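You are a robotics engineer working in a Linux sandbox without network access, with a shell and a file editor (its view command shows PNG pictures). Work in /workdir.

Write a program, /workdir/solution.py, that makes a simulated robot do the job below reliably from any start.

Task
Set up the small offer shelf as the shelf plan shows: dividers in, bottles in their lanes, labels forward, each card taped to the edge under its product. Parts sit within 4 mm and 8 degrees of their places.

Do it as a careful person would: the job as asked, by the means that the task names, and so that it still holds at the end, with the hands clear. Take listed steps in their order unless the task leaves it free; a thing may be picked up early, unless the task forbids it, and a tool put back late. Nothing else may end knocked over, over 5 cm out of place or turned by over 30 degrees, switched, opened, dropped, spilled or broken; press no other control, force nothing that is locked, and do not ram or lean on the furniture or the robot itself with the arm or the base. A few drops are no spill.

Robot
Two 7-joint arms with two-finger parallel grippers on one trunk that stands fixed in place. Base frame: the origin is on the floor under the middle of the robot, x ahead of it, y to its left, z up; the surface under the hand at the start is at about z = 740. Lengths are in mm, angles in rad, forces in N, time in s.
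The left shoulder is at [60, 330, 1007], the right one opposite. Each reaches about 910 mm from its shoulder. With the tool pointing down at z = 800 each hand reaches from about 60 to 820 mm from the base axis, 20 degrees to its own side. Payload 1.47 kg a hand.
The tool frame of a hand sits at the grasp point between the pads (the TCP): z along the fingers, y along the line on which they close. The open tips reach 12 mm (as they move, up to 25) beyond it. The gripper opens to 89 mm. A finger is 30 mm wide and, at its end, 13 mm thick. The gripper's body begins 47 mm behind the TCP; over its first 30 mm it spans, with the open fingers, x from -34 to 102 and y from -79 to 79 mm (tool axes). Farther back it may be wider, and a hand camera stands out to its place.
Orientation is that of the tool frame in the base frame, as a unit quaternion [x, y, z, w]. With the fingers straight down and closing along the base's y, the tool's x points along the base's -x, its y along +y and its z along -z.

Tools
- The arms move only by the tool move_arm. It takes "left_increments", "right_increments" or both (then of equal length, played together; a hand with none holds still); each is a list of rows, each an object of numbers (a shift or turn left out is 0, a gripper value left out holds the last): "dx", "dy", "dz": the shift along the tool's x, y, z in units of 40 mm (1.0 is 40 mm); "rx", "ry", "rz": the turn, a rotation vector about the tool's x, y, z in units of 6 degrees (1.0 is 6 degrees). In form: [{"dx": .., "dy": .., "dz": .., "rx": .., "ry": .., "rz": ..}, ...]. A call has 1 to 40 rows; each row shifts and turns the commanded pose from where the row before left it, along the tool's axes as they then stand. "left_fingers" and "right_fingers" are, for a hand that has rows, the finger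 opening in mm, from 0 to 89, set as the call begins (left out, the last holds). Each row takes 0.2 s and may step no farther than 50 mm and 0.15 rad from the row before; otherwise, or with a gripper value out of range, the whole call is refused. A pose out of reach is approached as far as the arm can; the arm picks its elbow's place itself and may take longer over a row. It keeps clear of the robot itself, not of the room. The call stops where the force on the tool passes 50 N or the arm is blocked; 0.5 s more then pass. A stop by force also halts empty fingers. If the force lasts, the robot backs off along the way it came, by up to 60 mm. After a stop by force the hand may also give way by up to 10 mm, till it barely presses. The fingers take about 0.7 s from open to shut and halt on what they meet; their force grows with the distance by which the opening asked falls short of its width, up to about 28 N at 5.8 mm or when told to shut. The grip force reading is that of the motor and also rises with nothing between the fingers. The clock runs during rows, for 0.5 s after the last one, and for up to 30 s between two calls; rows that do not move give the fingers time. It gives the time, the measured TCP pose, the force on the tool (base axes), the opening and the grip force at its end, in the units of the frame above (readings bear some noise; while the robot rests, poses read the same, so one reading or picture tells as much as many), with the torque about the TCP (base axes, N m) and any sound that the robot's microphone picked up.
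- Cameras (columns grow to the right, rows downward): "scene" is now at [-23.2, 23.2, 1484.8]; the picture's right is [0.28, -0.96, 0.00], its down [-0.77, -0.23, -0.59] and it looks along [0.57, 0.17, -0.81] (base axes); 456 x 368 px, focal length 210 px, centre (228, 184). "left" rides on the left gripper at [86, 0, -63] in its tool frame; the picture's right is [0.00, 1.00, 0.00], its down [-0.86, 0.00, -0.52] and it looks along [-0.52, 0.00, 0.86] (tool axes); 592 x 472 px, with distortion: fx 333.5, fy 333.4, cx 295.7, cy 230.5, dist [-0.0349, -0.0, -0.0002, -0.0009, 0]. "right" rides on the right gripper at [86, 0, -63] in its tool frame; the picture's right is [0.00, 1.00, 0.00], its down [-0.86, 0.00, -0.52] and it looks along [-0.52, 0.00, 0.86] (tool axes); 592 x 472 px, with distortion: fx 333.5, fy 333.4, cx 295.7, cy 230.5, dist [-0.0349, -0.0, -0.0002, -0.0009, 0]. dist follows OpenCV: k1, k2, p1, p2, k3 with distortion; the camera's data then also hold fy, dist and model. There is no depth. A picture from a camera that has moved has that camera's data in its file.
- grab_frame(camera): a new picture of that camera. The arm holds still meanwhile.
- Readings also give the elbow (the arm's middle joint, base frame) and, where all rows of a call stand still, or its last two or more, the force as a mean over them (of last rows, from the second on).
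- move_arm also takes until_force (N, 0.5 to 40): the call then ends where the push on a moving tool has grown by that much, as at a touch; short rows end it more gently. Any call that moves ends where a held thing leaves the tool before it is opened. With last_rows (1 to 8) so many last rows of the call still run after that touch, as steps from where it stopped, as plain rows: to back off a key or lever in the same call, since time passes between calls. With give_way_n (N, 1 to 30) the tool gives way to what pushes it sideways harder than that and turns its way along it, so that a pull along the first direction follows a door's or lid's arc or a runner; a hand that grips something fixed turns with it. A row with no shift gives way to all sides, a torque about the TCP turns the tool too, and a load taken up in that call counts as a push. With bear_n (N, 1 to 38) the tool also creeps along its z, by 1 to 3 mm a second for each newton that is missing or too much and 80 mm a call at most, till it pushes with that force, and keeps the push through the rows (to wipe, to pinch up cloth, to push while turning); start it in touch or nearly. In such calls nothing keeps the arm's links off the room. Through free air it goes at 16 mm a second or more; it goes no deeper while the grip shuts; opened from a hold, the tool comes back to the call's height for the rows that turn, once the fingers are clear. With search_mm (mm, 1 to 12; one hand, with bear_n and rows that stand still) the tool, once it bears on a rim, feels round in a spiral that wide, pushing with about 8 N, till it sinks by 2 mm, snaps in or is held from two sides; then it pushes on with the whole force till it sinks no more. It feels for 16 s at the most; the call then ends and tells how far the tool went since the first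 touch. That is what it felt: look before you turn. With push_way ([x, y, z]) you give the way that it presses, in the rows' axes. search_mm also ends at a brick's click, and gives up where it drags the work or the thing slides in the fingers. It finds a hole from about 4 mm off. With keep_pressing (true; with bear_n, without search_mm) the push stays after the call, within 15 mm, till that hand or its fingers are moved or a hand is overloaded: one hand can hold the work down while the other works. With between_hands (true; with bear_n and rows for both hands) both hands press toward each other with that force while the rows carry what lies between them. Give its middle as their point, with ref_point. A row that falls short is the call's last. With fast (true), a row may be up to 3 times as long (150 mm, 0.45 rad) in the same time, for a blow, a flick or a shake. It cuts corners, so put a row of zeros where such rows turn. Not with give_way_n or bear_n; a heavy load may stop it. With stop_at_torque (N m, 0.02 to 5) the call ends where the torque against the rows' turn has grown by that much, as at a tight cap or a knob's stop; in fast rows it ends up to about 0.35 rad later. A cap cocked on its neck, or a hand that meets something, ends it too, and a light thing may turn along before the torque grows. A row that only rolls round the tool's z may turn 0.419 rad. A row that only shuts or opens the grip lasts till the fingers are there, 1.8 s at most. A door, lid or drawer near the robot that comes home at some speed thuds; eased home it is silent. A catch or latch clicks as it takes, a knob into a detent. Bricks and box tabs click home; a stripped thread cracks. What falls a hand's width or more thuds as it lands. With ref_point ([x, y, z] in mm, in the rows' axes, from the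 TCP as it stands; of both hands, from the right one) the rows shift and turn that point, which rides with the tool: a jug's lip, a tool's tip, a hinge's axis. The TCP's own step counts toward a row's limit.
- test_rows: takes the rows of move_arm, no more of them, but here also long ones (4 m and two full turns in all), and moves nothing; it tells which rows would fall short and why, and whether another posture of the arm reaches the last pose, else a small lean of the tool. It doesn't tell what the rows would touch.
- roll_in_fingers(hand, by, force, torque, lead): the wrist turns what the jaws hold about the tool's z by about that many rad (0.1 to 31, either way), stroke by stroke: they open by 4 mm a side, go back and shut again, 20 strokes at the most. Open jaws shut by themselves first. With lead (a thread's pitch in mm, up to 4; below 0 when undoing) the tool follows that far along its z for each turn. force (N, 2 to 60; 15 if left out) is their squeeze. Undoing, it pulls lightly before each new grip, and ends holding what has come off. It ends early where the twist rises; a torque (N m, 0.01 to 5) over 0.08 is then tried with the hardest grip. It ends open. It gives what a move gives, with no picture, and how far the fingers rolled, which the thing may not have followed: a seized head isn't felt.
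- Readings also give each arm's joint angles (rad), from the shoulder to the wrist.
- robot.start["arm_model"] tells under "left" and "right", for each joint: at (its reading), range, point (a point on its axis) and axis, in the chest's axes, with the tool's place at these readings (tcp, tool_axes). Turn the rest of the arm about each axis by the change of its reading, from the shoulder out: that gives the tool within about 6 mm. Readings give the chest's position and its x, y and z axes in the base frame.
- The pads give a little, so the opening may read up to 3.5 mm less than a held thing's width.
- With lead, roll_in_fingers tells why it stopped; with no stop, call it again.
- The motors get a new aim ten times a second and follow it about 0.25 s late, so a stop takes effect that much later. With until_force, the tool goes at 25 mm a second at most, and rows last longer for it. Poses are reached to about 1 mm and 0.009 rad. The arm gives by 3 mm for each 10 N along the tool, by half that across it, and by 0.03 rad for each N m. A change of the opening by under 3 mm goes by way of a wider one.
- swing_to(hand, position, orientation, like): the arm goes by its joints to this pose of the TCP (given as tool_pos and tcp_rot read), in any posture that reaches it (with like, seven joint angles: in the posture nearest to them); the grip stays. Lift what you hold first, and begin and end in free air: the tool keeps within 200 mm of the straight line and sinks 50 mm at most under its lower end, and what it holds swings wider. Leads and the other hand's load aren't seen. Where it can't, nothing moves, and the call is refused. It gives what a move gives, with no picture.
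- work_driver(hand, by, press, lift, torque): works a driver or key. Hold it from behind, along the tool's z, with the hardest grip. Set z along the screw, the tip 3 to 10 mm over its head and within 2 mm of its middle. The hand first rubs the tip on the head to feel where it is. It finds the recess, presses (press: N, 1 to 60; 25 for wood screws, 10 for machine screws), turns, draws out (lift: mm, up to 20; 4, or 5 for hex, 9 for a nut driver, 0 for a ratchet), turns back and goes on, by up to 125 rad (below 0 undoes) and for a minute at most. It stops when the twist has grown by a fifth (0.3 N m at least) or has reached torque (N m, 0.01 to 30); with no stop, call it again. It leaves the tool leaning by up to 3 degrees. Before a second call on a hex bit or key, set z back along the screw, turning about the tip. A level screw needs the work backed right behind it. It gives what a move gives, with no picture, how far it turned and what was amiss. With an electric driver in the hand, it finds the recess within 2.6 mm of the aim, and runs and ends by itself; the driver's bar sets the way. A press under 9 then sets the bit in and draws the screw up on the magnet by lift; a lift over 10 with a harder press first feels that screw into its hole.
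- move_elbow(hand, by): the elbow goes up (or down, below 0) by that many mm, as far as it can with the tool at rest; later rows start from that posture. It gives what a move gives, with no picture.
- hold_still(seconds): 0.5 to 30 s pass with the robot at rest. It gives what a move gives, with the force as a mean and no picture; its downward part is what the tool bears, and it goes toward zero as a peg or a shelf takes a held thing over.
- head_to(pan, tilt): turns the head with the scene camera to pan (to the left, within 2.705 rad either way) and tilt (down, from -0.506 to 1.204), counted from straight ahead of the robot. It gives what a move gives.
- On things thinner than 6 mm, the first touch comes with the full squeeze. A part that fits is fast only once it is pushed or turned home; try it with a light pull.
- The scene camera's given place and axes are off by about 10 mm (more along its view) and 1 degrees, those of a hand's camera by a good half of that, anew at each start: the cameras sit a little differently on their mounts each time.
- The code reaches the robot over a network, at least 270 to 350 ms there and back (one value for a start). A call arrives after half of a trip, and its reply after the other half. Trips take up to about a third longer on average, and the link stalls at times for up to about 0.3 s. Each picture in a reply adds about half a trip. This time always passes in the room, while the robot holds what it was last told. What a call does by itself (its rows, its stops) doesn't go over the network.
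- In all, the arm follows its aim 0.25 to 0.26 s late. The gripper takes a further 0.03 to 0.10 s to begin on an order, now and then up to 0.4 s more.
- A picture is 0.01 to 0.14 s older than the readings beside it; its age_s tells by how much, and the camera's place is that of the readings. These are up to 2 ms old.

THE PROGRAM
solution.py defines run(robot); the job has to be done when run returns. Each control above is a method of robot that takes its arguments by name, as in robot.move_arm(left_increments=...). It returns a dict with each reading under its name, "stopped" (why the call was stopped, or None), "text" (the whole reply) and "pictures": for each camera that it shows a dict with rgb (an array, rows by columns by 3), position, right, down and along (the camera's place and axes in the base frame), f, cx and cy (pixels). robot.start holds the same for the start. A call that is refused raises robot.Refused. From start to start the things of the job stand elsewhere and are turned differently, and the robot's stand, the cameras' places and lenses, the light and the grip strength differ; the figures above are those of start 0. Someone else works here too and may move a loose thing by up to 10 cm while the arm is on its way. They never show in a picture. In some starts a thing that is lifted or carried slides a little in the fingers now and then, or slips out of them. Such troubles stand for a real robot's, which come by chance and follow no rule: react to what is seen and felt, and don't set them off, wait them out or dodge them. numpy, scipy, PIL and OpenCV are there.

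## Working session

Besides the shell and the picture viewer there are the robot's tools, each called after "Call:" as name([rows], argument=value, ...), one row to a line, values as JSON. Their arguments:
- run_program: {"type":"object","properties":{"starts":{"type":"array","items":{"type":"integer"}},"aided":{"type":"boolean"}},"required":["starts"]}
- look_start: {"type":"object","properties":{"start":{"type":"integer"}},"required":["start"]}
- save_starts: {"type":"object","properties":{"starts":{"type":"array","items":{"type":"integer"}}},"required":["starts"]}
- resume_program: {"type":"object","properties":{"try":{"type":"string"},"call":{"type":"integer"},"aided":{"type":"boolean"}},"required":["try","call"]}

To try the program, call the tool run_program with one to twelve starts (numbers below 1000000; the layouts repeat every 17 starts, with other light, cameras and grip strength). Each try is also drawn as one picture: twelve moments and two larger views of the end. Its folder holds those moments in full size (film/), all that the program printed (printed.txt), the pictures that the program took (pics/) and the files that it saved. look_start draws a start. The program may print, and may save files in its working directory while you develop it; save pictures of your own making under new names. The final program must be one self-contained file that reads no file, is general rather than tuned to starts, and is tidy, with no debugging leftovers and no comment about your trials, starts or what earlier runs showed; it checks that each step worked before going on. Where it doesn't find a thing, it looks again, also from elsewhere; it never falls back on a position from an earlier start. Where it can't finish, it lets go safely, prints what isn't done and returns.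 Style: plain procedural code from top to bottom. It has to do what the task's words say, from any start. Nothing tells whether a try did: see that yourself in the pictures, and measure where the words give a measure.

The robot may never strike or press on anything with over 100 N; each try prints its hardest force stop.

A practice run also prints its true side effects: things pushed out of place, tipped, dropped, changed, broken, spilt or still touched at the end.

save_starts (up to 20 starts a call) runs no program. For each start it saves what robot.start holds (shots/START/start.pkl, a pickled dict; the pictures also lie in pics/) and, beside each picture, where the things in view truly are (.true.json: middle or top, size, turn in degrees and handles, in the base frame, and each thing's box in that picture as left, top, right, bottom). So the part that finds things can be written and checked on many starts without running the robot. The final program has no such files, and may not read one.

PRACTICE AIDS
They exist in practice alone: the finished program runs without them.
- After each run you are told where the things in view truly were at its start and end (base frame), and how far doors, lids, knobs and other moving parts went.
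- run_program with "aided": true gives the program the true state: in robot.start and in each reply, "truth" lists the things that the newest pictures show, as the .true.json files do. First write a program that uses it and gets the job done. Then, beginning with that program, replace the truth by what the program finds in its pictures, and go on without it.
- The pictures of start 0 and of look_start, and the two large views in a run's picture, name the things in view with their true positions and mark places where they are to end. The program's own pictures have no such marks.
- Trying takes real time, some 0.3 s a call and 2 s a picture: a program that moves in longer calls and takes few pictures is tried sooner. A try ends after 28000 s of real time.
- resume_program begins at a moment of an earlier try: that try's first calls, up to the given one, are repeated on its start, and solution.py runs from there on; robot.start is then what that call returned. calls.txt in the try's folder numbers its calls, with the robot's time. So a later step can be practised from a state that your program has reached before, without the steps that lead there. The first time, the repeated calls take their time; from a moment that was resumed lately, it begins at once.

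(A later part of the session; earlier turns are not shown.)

Call:
run_program(starts=[42,45,34,35,38,40,41,43], aided=true)

```text
start 42: the program ran to its end; ended at 1826 s after 606 calls; force stops 0; side effects: none; picture: runs/026_start42/film.png
truly, at the start (base frame, mm): shelf divider middle [490.0, -492.0, 775.0], turned -3.0 degrees; shelf divider middle [540.0, -495.0, 775.0], turned -3.0 degrees; shelf divider middle [590.0, -498.0, 775.0], turned -3.0 degrees; shelf divider middle [639.0, -501.0, 775.0], turned -3.0 degrees; shelf divider middle [689.0, -504.0, 775.0], turned -3.0 degrees; small floor wash bottle middle [577.0, 263.0, 816.0], turned -180.0 degrees; small floor wash bottle middle [600.0, 193.0, 816.0], turned 87.0 degrees; small surface cleaner bottle middle [721.0, 300.0, 816.0], turned 26.0 degrees; small surface cleaner bottle middle [402.0, 251.0, 816.0], turned -80.0 degrees; small bath cleaner bottle middle [845.0, 171.0, 816.0], turned -166.0 degrees; small bath cleaner bottle middle [698.0, 72.0, 817.0], turned -26.0 degrees; small toilet gel bottle middle [461.0, 116.0, 816.0], turned 158.0 degrees; small toilet gel bottle middle [694.0, 220.0, 816.0], turned -85.0 degrees; floor wash card middle [471.0, -224.0, 778.0], turned -98.0 degrees; surface cleaner card middle [502.0, -2.0, 778.0], turned -98.0 degrees; bath cleaner card middle [456.0, -335.0, 778.0], turned -98.0 degrees
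truly, at the end (base frame, mm): shelf divider middle [598.0, -324.0, 860.0], turned -90.0 degrees; shelf divider middle [599.0, -216.0, 860.0], turned -90.0 degrees; shelf divider middle [599.0, -108.0, 860.0], turned -90.0 degrees; shelf divider middle [598.0, 108.0, 860.0], turned -90.0 degrees; shelf divider middle [598.0, 0.0, 860.0], turned 90.0 degrees; small floor wash bottle middle [598.0, 54.0, 921.0], turned -91.0 degrees; small floor wash bottle middle [641.0, 54.0, 921.0], turned -89.0 degrees; small surface cleaner bottle middle [598.0, -55.0, 921.0], turned -90.0 degrees; small surface cleaner bottle middle [641.0, -55.0, 921.0], turned -90.0 degrees; small bath cleaner bottle middle [642.0, -164.0, 921.0], turned -90.0 degrees; small toilet gel bottle middle [641.0, -269.0, 921.0], turned -90.0 degrees; small toilet gel bottle middle [598.0, -270.0, 921.0], turned -88.0 degrees; floor wash card middle [520.0, 54.0, 819.0], turned -90.0 degrees; surface cleaner card middle [520.0, -54.0, 819.0], turned -90.0 degrees; bath cleaner card middle [520.0, -163.0, 819.0], turned -90.0 degrees; toilet gel card middle [520.0, -272.0, 818.0], turned -90.0 degrees
  v44 load divider 0.81 [ 1.  2. -6.] [-1.  0. -1.]
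480 s c172 v57: no way is found to move the bath cleaner bottle
1074 s c377 v123: no way is found to move the bath cleaner bottle
1081 s c379 v124: no way is found to move the bath cleaner bottle
1093 s c381 v125: no way is found to move the bath cleaner bottle
1105 s c383 v126: no way is found to move the bath cleaner bottle
1122 s c385 v127: no way is found to move the bath cleaner bottle
1137 s c387 v128: no way is found to move the bath cleaner bottle
1360 s c472 v150: the tape of the toilet gel card cannot be pressed home
1403 s c475 v151: the floor wash card is not where it was
  v154 locate floor wash card ([491.0, -242.0, 778.0], 1)
1458 s c485 v155: the bath cleaner card is not where it was
  v158 locate bath cleaner card ([484.0, -337.0, 778.0], 1)
Not done, out of place: bath cleaner bottle
[dev] real 3569 s, cpu 722 s, calls 606, pictures 184, clock 1826

start 45: the program ran to its end; ended at 1804 s after 642 calls; force stops 0; side effects: none; picture: runs/026_start45/film.png
truly, at the start (base frame, mm): shelf divider middle [469.0, -191.0, 775.0], turned -34.0 degrees; shelf divider middle [510.0, -219.0, 775.0], turned -34.0 degrees; shelf divider middle [552.0, -247.0, 775.0], turned -34.0 degrees; shelf divider middle [594.0, -274.0, 775.0], turned -34.0 degrees; shelf divider middle [635.0, -302.0, 775.0], turned -34.0 degrees; small floor wash bottle middle [625.0, 90.0, 816.0], turned -123.0 degrees; small floor wash bottle middle [583.0, 383.0, 816.0], turned 178.0 degrees; small surface cleaner bottle middle [285.0, 446.0, 816.0], turned 103.0 degrees; small surface cleaner bottle middle [404.0, 464.0, 816.0], turned 48.0 degrees; small bath cleaner bottle middle [380.0, 376.0, 816.0], turned 162.0 degrees; small bath cleaner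 bottle middle [377.0, 253.0, 816.0], turned 119.0 degrees; small toilet gel bottle middle [510.0, 421.0, 816.0], turned -105.0 degrees; small toilet gel bottle middle [629.0, 449.0, 816.0], turned -138.0 degrees; floor wash card middle [305.0, -77.0, 778.0], turned -94.0 degrees; surface cleaner card middle [319.0, 146.0, 778.0], turned -94.0 degrees; bath cleaner card middle [298.0, -189.0, 778.0], turned -94.0 degrees
truly, at the end (base frame, mm): shelf divider middle [499.0, 308.0, 860.0], turned 90.0 degrees; shelf divider middle [498.0, 92.0, 860.0], turned 90.0 degrees; shelf divider middle [498.0, 200.0, 860.0], turned -90.0 degrees; shelf divider middle [499.0, -16.0, 860.0], turned -90.0 degrees; shelf divider middle [499.0, -124.0, 860.0], turned -90.0 degrees; small floor wash bottle middle [541.0, 253.0, 921.0], turned -90.0 degrees; small floor wash bottle middle [499.0, 254.0, 921.0], turned -91.0 degrees; small surface cleaner bottle middle [498.0, 146.0, 921.0], turned -87.0 degrees; small surface cleaner bottle middle [542.0, 145.0, 921.0], turned -90.0 degrees; small bath cleaner bottle middle [499.0, 39.0, 921.0], turned -91.0 degrees; small bath cleaner bottle middle [542.0, 37.0, 921.0], turned -90.0 degrees; small toilet gel bottle middle [543.0, -70.0, 921.0], turned -89.0 degrees; small toilet gel bottle middle [498.0, -70.0, 921.0], turned -91.0 degrees; floor wash card middle [420.0, 253.0, 821.0], turned -90.0 degrees; surface cleaner card middle [420.0, 146.0, 820.0], turned -90.0 degrees; bath cleaner card middle [420.0, 38.0, 820.0], turned -90.0 degrees
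  v38 load divider 0.76 [-0.  1. -5.] [-1.  0. -0.]
1011 s c358 v114: a move was stopped: stopped in row 9 (left hand): the held thing left the tool; the commanded pose is now the 
  v117 locate surface cleaner bottle ([287.0, 407.0, 816.0], 0)
  v140 load surface cleaner card 0.83 [ 1. -1. -8.] [-27.  -1.  -0.]
The shelf is set up.
[dev] real 3074 s, cpu 471 s, calls 642, pictures 183, clock 1804

start 34: the program ran to its end; ended at 1615 s after 593 calls; force stops 0; side effects: none; picture: runs/026_start34/film.png
truly, at the start (base frame, mm): shelf divider middle [344.0, -190.0, 775.0], turned -5.0 degrees; shelf divider middle [393.0, -194.0, 775.0], turned -5.0 degrees; shelf divider middle [443.0, -199.0, 775.0], turned -5.0 degrees; shelf divider middle [493.0, -203.0, 775.0], turned -5.0 degrees; shelf divider middle [543.0, -207.0, 775.0], turned -5.0 degrees; small floor wash bottle middle [776.0, 468.0, 816.0], turned -133.0 degrees; small floor wash bottle middle [654.0, 454.0, 816.0], turned 163.0 degrees; small surface cleaner bottle middle [698.0, 539.0, 816.0], turned -15.0 degrees; small surface cleaner bottle middle [431.0, 301.0, 816.0], turned -151.0 degrees; small bath cleaner bottle middle [664.0, 173.0, 816.0], turned 113.0 degrees; small bath cleaner bottle middle [501.0, 426.0, 816.0], turned 168.0 degrees; small toilet gel bottle middle [419.0, 544.0, 816.0], turned 44.0 degrees; small toilet gel bottle middle [530.0, 536.0, 816.0], turned -27.0 degrees; floor wash card middle [321.0, 88.0, 778.0], turned -92.0 degrees; surface cleaner card middle [328.0, 311.0, 778.0], turned -92.0 degrees; bath cleaner card middle [317.0, -24.0, 778.0], turned -92.0 degrees
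truly, at the end (base frame, mm): shelf divider middle [548.0, 142.0, 860.0], turned 90.0 degrees; shelf divider middle [549.0, 250.0, 860.0], turned 90.0 degrees; shelf divider middle [550.0, 358.0, 860.0], turned 90.0 degrees; shelf divider middle [548.0, 34.0, 860.0], turned 90.0 degrees; shelf divider middle [548.0, -74.0, 860.0], turned 90.0 degrees; small floor wash bottle middle [549.0, 303.0, 921.0], turned -92.0 degrees; small floor wash bottle middle [592.0, 304.0, 921.0], turned -90.0 degrees; small surface cleaner bottle middle [547.0, 195.0, 921.0], turned -90.0 degrees; small surface cleaner bottle middle [593.0, 196.0, 921.0], turned -90.0 degrees; small bath cleaner bottle middle [591.0, 88.0, 921.0], turned -91.0 degrees; small bath cleaner bottle middle [548.0, 88.0, 921.0], turned -90.0 degrees; small toilet gel bottle middle [548.0, -19.0, 921.0], turned -91.0 degrees; small toilet gel bottle middle [592.0, -18.0, 921.0], turned -90.0 degrees; floor wash card middle [470.0, 303.0, 819.0], turned -90.0 degrees; surface cleaner card middle [469.0, 195.0, 820.0], turned -90.0 degrees; bath cleaner card middle [469.0, 88.0, 820.0], turned -90.0 degrees
  v156 load floor wash card 0.57 [ 0. 12. -0.] [0. 0. 0.]
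  v158 load floor wash card 0.86 [ 0. 14. -0.] [0. 0. 0.]
The shelf is set up.
[dev] real 2866 s, cpu 389 s, calls 593, pictures 177, clock 1615

start 35: the program ran to its end; ended at 2031 s after 715 calls; force stops 0; side effects: none; picture: runs/026_start35/film.png
truly, at the start (base frame, mm): shelf divider middle [445.0, -400.0, 775.0], turned 4.0 degrees; shelf divider middle [495.0, -397.0, 775.0], turned 4.0 degrees; shelf divider middle [545.0, -394.0, 775.0], turned 4.0 degrees; shelf divider middle [595.0, -391.0, 775.0], turned 4.0 degrees; shelf divider middle [645.0, -388.0, 775.0], turned 4.0 degrees; small floor wash bottle middle [364.0, 212.0, 816.0], turned -143.0 degrees; small floor wash bottle middle [736.0, 375.0, 816.0], turned -62.0 degrees; small surface cleaner bottle middle [438.0, 293.0, 816.0], turned 36.0 degrees; small surface cleaner bottle middle [392.0, -19.0, 816.0], turned 139.0 degrees; small bath cleaner bottle middle [651.0, 268.0, 816.0], turned -141.0 degrees; small bath cleaner bottle middle [314.0, 299.0, 816.0], turned -54.0 degrees; small toilet gel bottle middle [554.0, 333.0, 816.0], turned 147.0 degrees; small toilet gel bottle middle [625.0, 170.0, 816.0], turned 23.0 degrees; floor wash card middle [279.0, -187.0, 778.0], turned -95.0 degrees; surface cleaner card middle [300.0, 36.0, 778.0], turned -95.0 degrees; bath cleaner card middle [268.0, -299.0, 778.0], turned -95.0 degrees
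truly, at the end (base frame, mm): shelf divider middle [480.0, -353.0, 759.0], turned -4.0 degrees; shelf divider middle [499.0, -116.0, 860.0], turned 90.0 degrees; shelf divider middle [498.0, 208.0, 860.0], turned -90.0 degrees; shelf divider middle [499.0, 100.0, 860.0], turned -90.0 degrees; shelf divider middle [500.0, -8.0, 860.0], turned -90.0 degrees; small floor wash bottle middle [541.0, 153.0, 921.0], turned -90.0 degrees; small floor wash bottle middle [497.0, 153.0, 921.0], turned -92.0 degrees; small surface cleaner bottle middle [497.0, 46.0, 921.0], turned -90.0 degrees; small surface cleaner bottle middle [541.0, 45.0, 921.0], turned -91.0 degrees; small bath cleaner bottle middle [542.0, -63.0, 921.0], turned -90.0 degrees; small bath cleaner bottle middle [498.0, -63.0, 921.0], turned -91.0 degrees; small toilet gel bottle middle [498.0, -170.0, 921.0], turned -90.0 degrees; small toilet gel bottle middle [541.0, -171.0, 921.0], turned -90.0 degrees; floor wash card middle [419.0, 155.0, 819.0], turned -90.0 degrees; surface cleaner card middle [419.0, 46.0, 819.0], turned -90.0 degrees; bath cleaner card middle [420.0, -61.0, 819.0], turned -90.0 degrees
446 s c153 v49: a move was stopped: stopped in row 10 (right hand): the held thing left the tool; the commanded pose is now th
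  v52 locate divider ([476.0, -353.0, 759.0], 72)
504 s c173 v54: the divider is not between the fingers
  v57 locate divider ([481.0, -354.0, 759.0], 73)
547 s c187 v58: no way is found to move the divider
553 s c189 v59: no way is found to move the divider
562 s c192 v60: no way is found to move the divider
567 s c194 v61: no way is found to move the divider
851 s c298 v92: a move was stopped: stopped in row 20 (left hand): the held thing left the tool; the commanded pose is now the
  v95 locate toilet gel bottle ([528.0, 291.0, 816.0], 0)
1101 s c382 v117: a move was stopped: stopped in row 14 (left hand): the held thing left the tool; the commanded pose is now the
  v120 locate bath cleaner bottle ([341.0, 182.0, 816.0], 0)
1323 s c456 v140: a move was stopped: stopped in row 6 (left hand): the held thing left the tool; the commanded pose is now the 
  v143 locate floor wash bottle ([735.0, 374.0, 816.0], 0)
Not done, out of place: divider
[dev] real 3590 s, cpu 574 s, calls 715, pictures 200, clock 2031

start 38: the program ran to its end; ended at 1776 s after 596 calls; force stops 0; side effects: none; picture: runs/026_start38/film.png
truly, at the start (base frame, mm): shelf divider middle [508.0, -390.0, 775.0], turned 5.0 degrees; shelf divider middle [558.0, -385.0, 775.0], turned 5.0 degrees; shelf divider middle [607.0, -380.0, 775.0], turned 5.0 degrees; shelf divider middle [657.0, -376.0, 775.0], turned 5.0 degrees; shelf divider middle [707.0, -371.0, 775.0], turned 5.0 degrees; small floor wash bottle middle [584.0, 305.0, 816.0], turned -96.0 degrees; small floor wash bottle middle [547.0, 408.0, 816.0], turned 169.0 degrees; small surface cleaner bottle middle [798.0, 199.0, 816.0], turned 13.0 degrees; small surface cleaner bottle middle [881.0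, 236.0, 816.0], turned -125.0 degrees; small bath cleaner bottle middle [539.0, 104.0, 816.0], turned -28.0 degrees; small bath cleaner bottle middle [511.0, 330.0, 816.0], turned 108.0 degrees; small toilet gel bottle middle [427.0, 313.0, 816.0], turned 35.0 degrees; small toilet gel bottle middle [870.0, 351.0, 816.0], turned -64.0 degrees; floor wash card middle [454.0, -61.0, 778.0], turned -91.0 degrees; surface cleaner card middle [460.0, 163.0, 778.0], turned -91.0 degrees; bath cleaner card middle [451.0, -173.0, 778.0], turned -91.0 degrees
truly, at the end (base frame, mm): shelf divider middle [648.0, -224.0, 860.0], turned 90.0 degrees; shelf divider middle [648.0, -116.0, 860.0], turned 90.0 degrees; shelf divider middle [648.0, -8.0, 860.0], turned -90.0 degrees; shelf divider middle [648.0, 208.0, 860.0], turned -90.0 degrees; shelf divider middle [648.0, 100.0, 860.0], turned -90.0 degrees; small floor wash bottle middle [691.0, 153.0, 921.0], turned -89.0 degrees; small floor wash bottle middle [650.0, 154.0, 921.0], turned -91.0 degrees; small surface cleaner bottle middle [693.0, 46.0, 921.0], turned -93.0 degrees; small surface cleaner bottle middle [648.0, 44.0, 921.0], turned -90.0 degrees; small bath cleaner bottle middle [692.0, -62.0, 921.0], turned -90.0 degrees; small bath cleaner bottle middle [648.0, -61.0, 921.0], turned -90.0 degrees; small toilet gel bottle middle [692.0, -170.0, 921.0], turned -88.0 degrees; small toilet gel bottle middle [648.0, -171.0, 921.0], turned -91.0 degrees; floor wash card middle [570.0, 153.0, 819.0], turned -90.0 degrees; surface cleaner card middle [570.0, 45.0, 820.0], turned -90.0 degrees; bath cleaner card middle [570.0, -63.0, 820.0], turned -90.0 degrees
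903 s c308 v104: no way is found to move the bath cleaner bottle
The shelf is set up.
[dev] real 3465 s, cpu 713 s, calls 596, pictures 175, clock 1776

start 40: the program ran to its end; ended at 1651 s after 646 calls; force stops 0; side effects: none; picture: runs/026_start40/film.png
truly, at the start (base frame, mm): shelf divider middle [470.0, -372.0, 775.0], turned 17.0 degrees; shelf divider middle [518.0, -358.0, 775.0], turned 17.0 degrees; shelf divider middle [566.0, -343.0, 775.0], turned 17.0 degrees; shelf divider middle [613.0, -328.0, 775.0], turned 17.0 degrees; shelf divider middle [661.0, -313.0, 775.0], turned 17.0 degrees; small floor wash bottle middle [451.0, -108.0, 816.0], turned -91.0 degrees; small floor wash bottle middle [791.0, 322.0, 816.0], turned 40.0 degrees; small surface cleaner bottle middle [326.0, 388.0, 816.0], turned 67.0 degrees; small surface cleaner bottle middle [652.0, 54.0, 816.0], turned 14.0 degrees; small bath cleaner bottle middle [654.0, 346.0, 816.0], turned -110.0 degrees; small bath cleaner bottle middle [429.0, 170.0, 816.0], turned 153.0 degrees; small toilet gel bottle middle [419.0, 291.0, 816.0], turned 138.0 degrees; small toilet gel bottle middle [500.0, 322.0, 816.0], turned -112.0 degrees; floor wash card middle [338.0, -118.0, 778.0], turned -89.0 degrees; surface cleaner card middle [335.0, 106.0, 778.0], turned -89.0 degrees; bath cleaner card middle [339.0, -230.0, 778.0], turned -89.0 degrees
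truly, at the end (base frame, mm): shelf divider middle [548.0, -224.0, 860.0], turned -90.0 degrees; shelf divider middle [548.0, -116.0, 860.0], turned -90.0 degrees; shelf divider middle [549.0, 208.0, 860.0], turned 90.0 degrees; shelf divider middle [549.0, 100.0, 860.0], turned 90.0 degrees; shelf divider middle [549.0, -8.0, 860.0], turned 90.0 degrees; small floor wash bottle middle [590.0, 153.0, 921.0], turned -89.0 degrees; small floor wash bottle middle [547.0, 152.0, 921.0], turned -90.0 degrees; small surface cleaner bottle middle [547.0, 46.0, 921.0], turned -91.0 degrees; small surface cleaner bottle middle [593.0, 45.0, 921.0], turned 88.0 degrees; small bath cleaner bottle middle [548.0, -64.0, 921.0], turned -90.0 degrees; small bath cleaner bottle middle [591.0, -64.0, 921.0], turned -90.0 degrees; small toilet gel bottle middle [591.0, -171.0, 921.0], turned -89.0 degrees; small toilet gel bottle middle [549.0, -170.0, 921.0], turned -90.0 degrees; floor wash card middle [470.0, 153.0, 820.0], turned -90.0 degrees; surface cleaner card middle [469.0, 46.0, 819.0], turned -90.0 degrees; bath cleaner card middle [469.0, -63.0, 822.0], turned -90.0 degrees
  v88 load toilet gel bottle 0.80 [-6.  5.  0.] [ 2.  2. -0.]
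  v115 load surface cleaner bottle 0.71 [-2. -0. -7.] [-0.  0.  0.]
The shelf is set up.
[dev] real 2919 s, cpu 365 s, calls 646, pictures 176, clock 1651

start 41: the program ran to its end; ended at 1779 s after 630 calls; force stops 0; side effects: none; picture: runs/026_start41/film.png
truly, at the start (base frame, mm): shelf divider middle [495.0, -381.0, 775.0], turned -11.0 degrees; shelf divider middle [544.0, -391.0, 775.0], turned -11.0 degrees; shelf divider middle [593.0, -401.0, 775.0], turned -11.0 degrees; shelf divider middle [642.0, -410.0, 775.0], turned -11.0 degrees; shelf divider middle [691.0, -420.0, 775.0], turned -11.0 degrees; small floor wash bottle middle [466.0, 37.0, 816.0], turned 112.0 degrees; small floor wash bottle middle [590.0, 255.0, 816.0], turned 31.0 degrees; small surface cleaner bottle middle [479.0, 340.0, 816.0], turned -50.0 degrees; small surface cleaner bottle middle [709.0, -21.0, 816.0], turned -36.0 degrees; small bath cleaner bottle middle [820.0, 235.0, 816.0], turned 81.0 degrees; small bath cleaner bottle middle [441.0, 258.0, 816.0], turned -101.0 degrees; small toilet gel bottle middle [366.0, 229.0, 816.0], turned -122.0 degrees; small toilet gel bottle middle [484.0, 120.0, 816.0], turned 91.0 degrees; floor wash card middle [388.0, -171.0, 778.0], turned -93.0 degrees; surface cleaner card middle [400.0, 53.0, 778.0], turned -93.0 degrees; bath cleaner card middle [382.0, -282.0, 778.0], turned -93.0 degrees
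truly, at the end (base frame, mm): shelf divider middle [599.0, 50.0, 860.0], turned 90.0 degrees; shelf divider middle [599.0, -58.0, 860.0], turned 90.0 degrees; shelf divider middle [600.0, -166.0, 860.0], turned 90.0 degrees; shelf divider middle [600.0, -274.0, 860.0], turned 90.0 degrees; shelf divider middle [598.0, 159.0, 860.0], turned 90.0 degrees; small floor wash bottle middle [642.0, 104.0, 921.0], turned -91.0 degrees; small floor wash bottle middle [597.0, 104.0, 921.0], turned -90.0 degrees; small surface cleaner bottle middle [599.0, -4.0, 921.0], turned -89.0 degrees; small surface cleaner bottle middle [641.0, -4.0, 921.0], turned -89.0 degrees; small bath cleaner bottle middle [598.0, -113.0, 921.0], turned -90.0 degrees; small bath cleaner bottle middle [643.0, -111.0, 921.0], turned -89.0 degrees; small toilet gel bottle middle [598.0, -221.0, 921.0], turned -90.0 degrees; small toilet gel bottle middle [641.0, -220.0, 921.0], turned -90.0 degrees; floor wash card middle [519.0, 104.0, 819.0], turned -90.0 degrees; surface cleaner card middle [520.0, -4.0, 819.0], turned -90.0 degrees; bath cleaner card middle [520.0, -112.0, 819.0], turned -90.0 degrees
The shelf is set up.
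[dev] real 3058 s, cpu 455 s, calls 630, pictures 182, clock 1779

start 43: the program ran to its end; ended at 2069 s after 717 calls; force stops 0; side effects: none; picture: runs/026_start43/film.png
truly, at the start (base frame, mm): shelf divider middle [375.0, -354.0, 775.0], turned -13.0 degrees; shelf divider middle [423.0, -365.0, 775.0], turned -13.0 degrees; shelf divider middle [472.0, -377.0, 775.0], turned -13.0 degrees; shelf divider middle [521.0, -388.0, 775.0], turned -13.0 degrees; shelf divider middle [569.0, -399.0, 775.0], turned -13.0 degrees; small floor wash bottle middle [611.0, 116.0, 816.0], turned -55.0 degrees; small floor wash bottle middle [502.0, 329.0, 816.0], turned 158.0 degrees; small surface cleaner bottle middle [578.0, 358.0, 816.0], turned -77.0 degrees; small surface cleaner bottle middle [396.0, 89.0, 816.0], turned -124.0 degrees; small bath cleaner bottle middle [685.0, 260.0, 816.0], turned 11.0 degrees; small bath cleaner bottle middle [319.0, 390.0, 816.0], turned -142.0 degrees; small toilet gel bottle middle [401.0, 331.0, 816.0], turned -155.0 degrees; small toilet gel bottle middle [362.0, 220.0, 816.0], turned -161.0 degrees; floor wash card middle [265.0, 29.0, 778.0], turned -91.0 degrees; surface cleaner card middle [269.0, 253.0, 778.0], turned -91.0 degrees; bath cleaner card middle [263.0, -83.0, 778.0], turned -91.0 degrees
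truly, at the end (base frame, mm): shelf divider middle [499.0, -224.0, 860.0], turned 90.0 degrees; shelf divider middle [498.0, -8.0, 860.0], turned -90.0 degrees; shelf divider middle [499.0, -116.0, 860.0], turned -90.0 degrees; shelf divider middle [498.0, 208.0, 860.0], turned 90.0 degrees; shelf divider middle [498.0, 100.0, 860.0], turned -90.0 degrees; small floor wash bottle middle [543.0, 153.0, 921.0], turned -90.0 degrees; small floor wash bottle middle [496.0, 155.0, 921.0], turned -89.0 degrees; small surface cleaner bottle middle [496.0, 44.0, 921.0], turned -90.0 degrees; small surface cleaner bottle middle [540.0, 45.0, 921.0], turned -90.0 degrees; small bath cleaner bottle middle [542.0, -62.0, 921.0], turned -90.0 degrees; small bath cleaner bottle middle [497.0, -64.0, 921.0], turned -89.0 degrees; small toilet gel bottle middle [498.0, -171.0, 921.0], turned -91.0 degrees; small toilet gel bottle middle [543.0, -171.0, 921.0], turned -90.0 degrees; floor wash card middle [420.0, 153.0, 819.0], turned -90.0 degrees; surface cleaner card middle [269.0, 253.0, 778.0], turned -91.0 degrees; bath cleaner card middle [420.0, -64.0, 819.0], turned -90.0 degrees
  v13 locate bath cleaner bottle no
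  v16 locate bath cleaner bottle no
  v16 locate floor wash card no
  v16 locate surface cleaner card no
  v16 locate bath cleaner card no
  v16 locate toilet gel card no
  v19 locate bath cleaner bottle no
  v19 locate floor wash card no
  v19 locate surface cleaner card no
  v19 locate bath cleaner card no
  v19 locate toilet gel card no
  v22 locate bath cleaner bottle no
  v22 locate floor wash card ([265.0, 29.0, 778.0], 1)
  v22 locate surface cleaner card no
  v22 locate bath cleaner card ([264.0, -83.0, 778.0], 3)
  v22 locate toilet gel card ([267.0, 141.0, 778.0], 1)
  v25 locate bath cleaner bottle no
  v25 locate surface cleaner card no
  v28 locate bath cleaner bottle ([319.0, 390.0, 816.0], 0)
  v28 locate surface cleaner card no
  v31 locate surface cleaner card no
  v34 locate surface cleaner card no
  v37 locate surface cleaner card no
  v48 locate surface cleaner card no
  v51 locate surface cleaner card no
  v54 locate surface cleaner card no
  v57 locate surface cleaner card no
  v60 locate surface cleaner card no
  v63 locate surface cleaner card no
  v66 locate surface cleaner card no
  v69 locate surface cleaner card no
Not done, out of place: surface cleaner card
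[dev] real 3658 s, cpu 631 s, calls 717, pictures 225, clock 2068
```

```bash
cd /workdir; cat dev/lib.py; grep -n "MOVE\|TROUBLE" runs/026_start42/moves.txt | cut -c1-200
```

```text
import pickle,glob,sys,time,os,json
os.chdir('/workdir')
exec(''.join(open(f).read() for f in sorted(glob.glob('src/[a-z]_*.py'))))
np.set_printoptions(precision=1,suppress=True,linewidth=170)
def note(*a): pass
world.mount={k:np.zeros(6) for k in ('left','right','scene')}; world.unseen=[]; world.cast={}; world.things=[]; world.load=dict.fromkeys(HANDS); world.grasp=dict.fromkeys(HANDS); world.stands=[]; world.snags=[]; world.plan=None; world.shelf=None
load_arms(pickle.load(open('shots/0/start.pkl','rb')))
def fn(run,i): return 'runs/%s/v%03d.pkl'%(run,i)
def rec(f):
    r=pickle.load(open(f,'rb')); r['picture']['rgb']=cv2.imdecode(r['picture']['rgb'],1); r['file']=f; return r
def restore(r):
    for k,v in r.items():
        if k not in ('picture','camera','truth','call','tag','file'): setattr(world,k,v)
def view_of(r,bal=True):
    keep=getattr(world,'reading',None); world.reading=r['reading']
    v=make_view(r['camera'],r['picture']); v.rec=r
    return balance(v) if bal and world.shelf is not None else v
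def at(run,i,ids=()):
    """restores the state at picture i and gives the views of ids (default: i)"""
    r=rec(fn(run,i)); restore(r); vs=[view_of(rec(fn(run,k))) for k in (ids or [i])]; world.reading=r['reading']; return vs
def show(ims,cols,name='a',gamma=.75):
    h=max(i.shape[0] for i in ims); w=max(i.shape[1] for i in ims)
    ims=[np.repeat(i[...,None],3,2) if i.ndim==2 else i for i in ims]
    ims=[np.pad(255*(np.clip(i,0,255)/255.)**gamma,((0,h-i.shape[0]),(0,w-i.shape[1]),(0,0))).astype(np.uint8) for i in ims]
    while len(ims)%cols: ims.append(ims[0]*0)
    cv2.imwrite('pics/%s.png'%name,np.vstack([np.hstack(ims[i:i+cols]) for i in range(0,len(ims),cols)])[:,:,::-1])
def face(v,T,ys,zs,img=None):
    Z,Y=np.meshgrid(zs,ys,indexing='ij'); P=np.stack([0*Y,Y,Z],-1)
    return sample(v.rgb if img is None else img,project(v,apply(T,P)))
def pic(run,i):
    r=rec(fn(run,i)); im=r['picture']['rgb'].astype(np.float32); im=im*200/np.percentile(im,90)
    im=np.ascontiguousarray(im); cv2.putText(im,'%s v%d %s'%(run[4:],i,r['camera'][0]),(5,16),0,.55,(255,0,255),2); return im
def pics(lst,cols=3,scale=.75,name='a'):
    show([cv2.resize(pic(*x),None,fx=scale,fy=scale,interpolation=cv2.INTER_AREA) for x in lst],cols,name)
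def truths(r):
    T=r['truth']; return (T['things'] if isinstance(T,dict) else T) or []
def tpose(t,deck=844.4):
    yaw=np.radians(t['yaw']); c=t['centre']
    if 'bottle' in t['name']: return upright(c[0],c[1],740 if c[2]<818 else deck if abs(c[2]-921)<1.1 else c[2]-76.5,yaw+np.pi/2)
    if 'divider' in t['name']: return upright(c[0],c[1],803 if c[2]==775 else deck+43 if c[2]==860 else c[2]+27.5,yaw)
    return upright(c[0],c[1],c[2]+32,yaw+np.pi/2)
def tthing(t):
    return SimpleNamespace(kind=t['name'].split()[-1],product=next((p for p in PRODUCTS if p in t['name']),None),pose=tpose(t),truth=t,views=[])
def tthings(r): return [tthing(t) for t in truths(r) if t['name'].split()[-1] in('bottle','divider','card')]
def overlay(v,t,pose,zoom=3,half=70,room=None):
    c=project(v,apply(pose,(0,0,85 if t.kind=='bottle' else -30))).astype(int); im=np.pad(v.rgb,((300,300),(300,300),(0,0)))
    c=np.clip(c,-100,(690,570)); o=c-half
    im=cv2.resize(im[o[1]+300:o[1]+300+2*half,o[0]+300:o[0]+300+2*half],None,fx=zoom,fy=zoom,interpolation=cv2.INTER_CUBIC)
    for rows,_ in outlines(t,v,pose):
        for p in project(v,apply(pose,rows[:,:3])): cv2.circle(im,tuple((((p-o+.5)*zoom-.5)*16).astype(int).tolist()),14,(255,0,0),-1,8,4)
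    return im
def state(run,call,v):
    """restores the state at a trouble, with the reading made from the aims"""
    at(run,v); s=pickle.load(open('runs/%s/s%03d.pkl'%(run,call),'rb')); restore(s); return s['focus']
def put(hand,pose):
    world.reading=dict(world.reading); world.aim[hand]=pose
    world.reading[hand+'_tool_pos']=pose[:3,3]; world.reading[hand+'_tcp_rot']=Rotation.from_matrix(pose[:3,:3]).as_quat(); world.reading[hand+'_joint angles']=easy_joints(hand,pose)
def goal_for(t):
    return next(p for p in open_places() if (p.kind,p.product)==(t.kind,t.product))
def try_plan(t,goal=None,n=10,many=False):
    goal=goal_for(t).pose if goal is None else goal
    for h in HANDS: put(h,park_pose(h))
    t0=time.time(); legs=plan_move(t,goal,many); print(name_of(t),apply(inverse(world.shelf),middle_of(t)),'tilt',round(np.degrees(tilt_of(t.pose))),'legs',len(legs),'%.1fs'%(time.time()-t0))
    for c,hand,g,end in legs[:n]:
        start=backed_off(hand,reach_for(hand,t,t.pose,g)); t0=time.time()
        w=way_to(hand,start,g.width+g.play) is not None; cc=end is None or can_carry(hand,t,g,end)
        print('   %.2f'%c,hand,g.width,g.pose[:3,3],g.pose[:3,2].round(1),None if end is None else (apply(inverse(world.shelf),end[:3,3]),round(np.degrees(tilt_of(end)))),w,cc,'%.1fs'%(time.time()-t0))
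        if w and cc: return legs
    return legs
59:## MOVE divider [ 118.85 -392.82  -41.28] -> [ 78. 216.  43.]
93:## MOVE divider [ 168.67 -395.89  -41.33] -> [ 78. 108.  43.]
122:## MOVE divider [  68.97 -389.75  -41.27] -> [78.  0. 43.]
151:## MOVE divider [  19.17 -386.42  -41.28] -> [  78. -108.   43.]
179:## MOVE divider [ -30.62 -383.5   -41.35] -> [  78. -216.   43.]
210:## MOVE bath cleaner bottle [ 177.4   180.62 -104.3 ] -> [121. -54.   0.]
216:## TROUBLE no way is found to move the bath cleaner bottle
217:## MOVE toilet gel bottle [ -59.04  224.58 -104.29] -> [ 121. -162.    0.]
250:## MOVE floor wash bottle [  79.4   302.2  -104.26] -> [121. 162.   0.]
283:## MOVE toilet gel bottle [ 173.34  328.47 -104.46] -> [  77. -162.    0.]
317:## MOVE surface cleaner bottle [-118.66  359.81 -104.35] -> [121.  54.   0.]
350:## MOVE bath cleaner bottle [ 324.64  278.97 -104.37] -> [121. -54.   0.]
394:## MOVE floor wash bottle [  57.23  371.59 -104.34] -> [ 77. 162.   0.]
426:## MOVE surface cleaner bottle [ 201.09  408.36 -104.39] -> [77. 54.  0.]
460:## MOVE bath cleaner bottle [ 176.65  180.21 -104.2 ] -> [ 77. -54.   0.]
467:## TROUBLE no way is found to move the bath cleaner bottle
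468:## MOVE bath cleaner bottle [ 176.78  180.06 -104.27] -> [ 77. -54.   0.]
472:## TROUBLE no way is found to move the bath cleaner bottle
473:## MOVE bath cleaner bottle [ 176.71  180.03 -104.26] -> [ 77. -54.   0.]
477:## TROUBLE no way is found to move the bath cleaner bottle
478:## MOVE bath cleaner bottle [ 176.73  179.75 -104.37] -> [ 77. -54.   0.]
482:## TROUBLE no way is found to move the bath cleaner bottle
483:## MOVE bath cleaner bottle [ 176.94  179.19 -104.56] -> [ 77. -54.   0.]
487:## TROUBLE no way is found to move the bath cleaner bottle
488:## MOVE bath cleaner bottle [ 176.98  178.7  -104.59] -> [ 77. -54.   0.]
492:## TROUBLE no way is found to move the bath cleaner bottle
493:## MOVE surface cleaner card [-19.51 107.27 -34.56] -> [-0.8 54.   6.8]
548:## MOVE toilet gel card [-35.02  -4.06 -34.61] -> [  -0.8 -162.     6.8]
599:## TROUBLE the tape of the toilet gel card cannot be pressed home
600:## MOVE floor wash card [ -49.79 -115.31  -34.66] -> [ -0.8 162.    6.8]
606:## TROUBLE the floor wash card is not where it was
632:## MOVE bath cleaner card [ -64.71 -225.97  -34.35] -> [ -0.8 -54.    6.8]
636:## TROUBLE the bath cleaner card is not where it was
664:## MOVE floor wash card [ -30.24 -132.95  -34.36] -> [ -0.8 162.    6.8]
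723:## MOVE bath cleaner card [ -36.57 -227.83  -34.34] -> [ -0.8 -54.    6.8]
```

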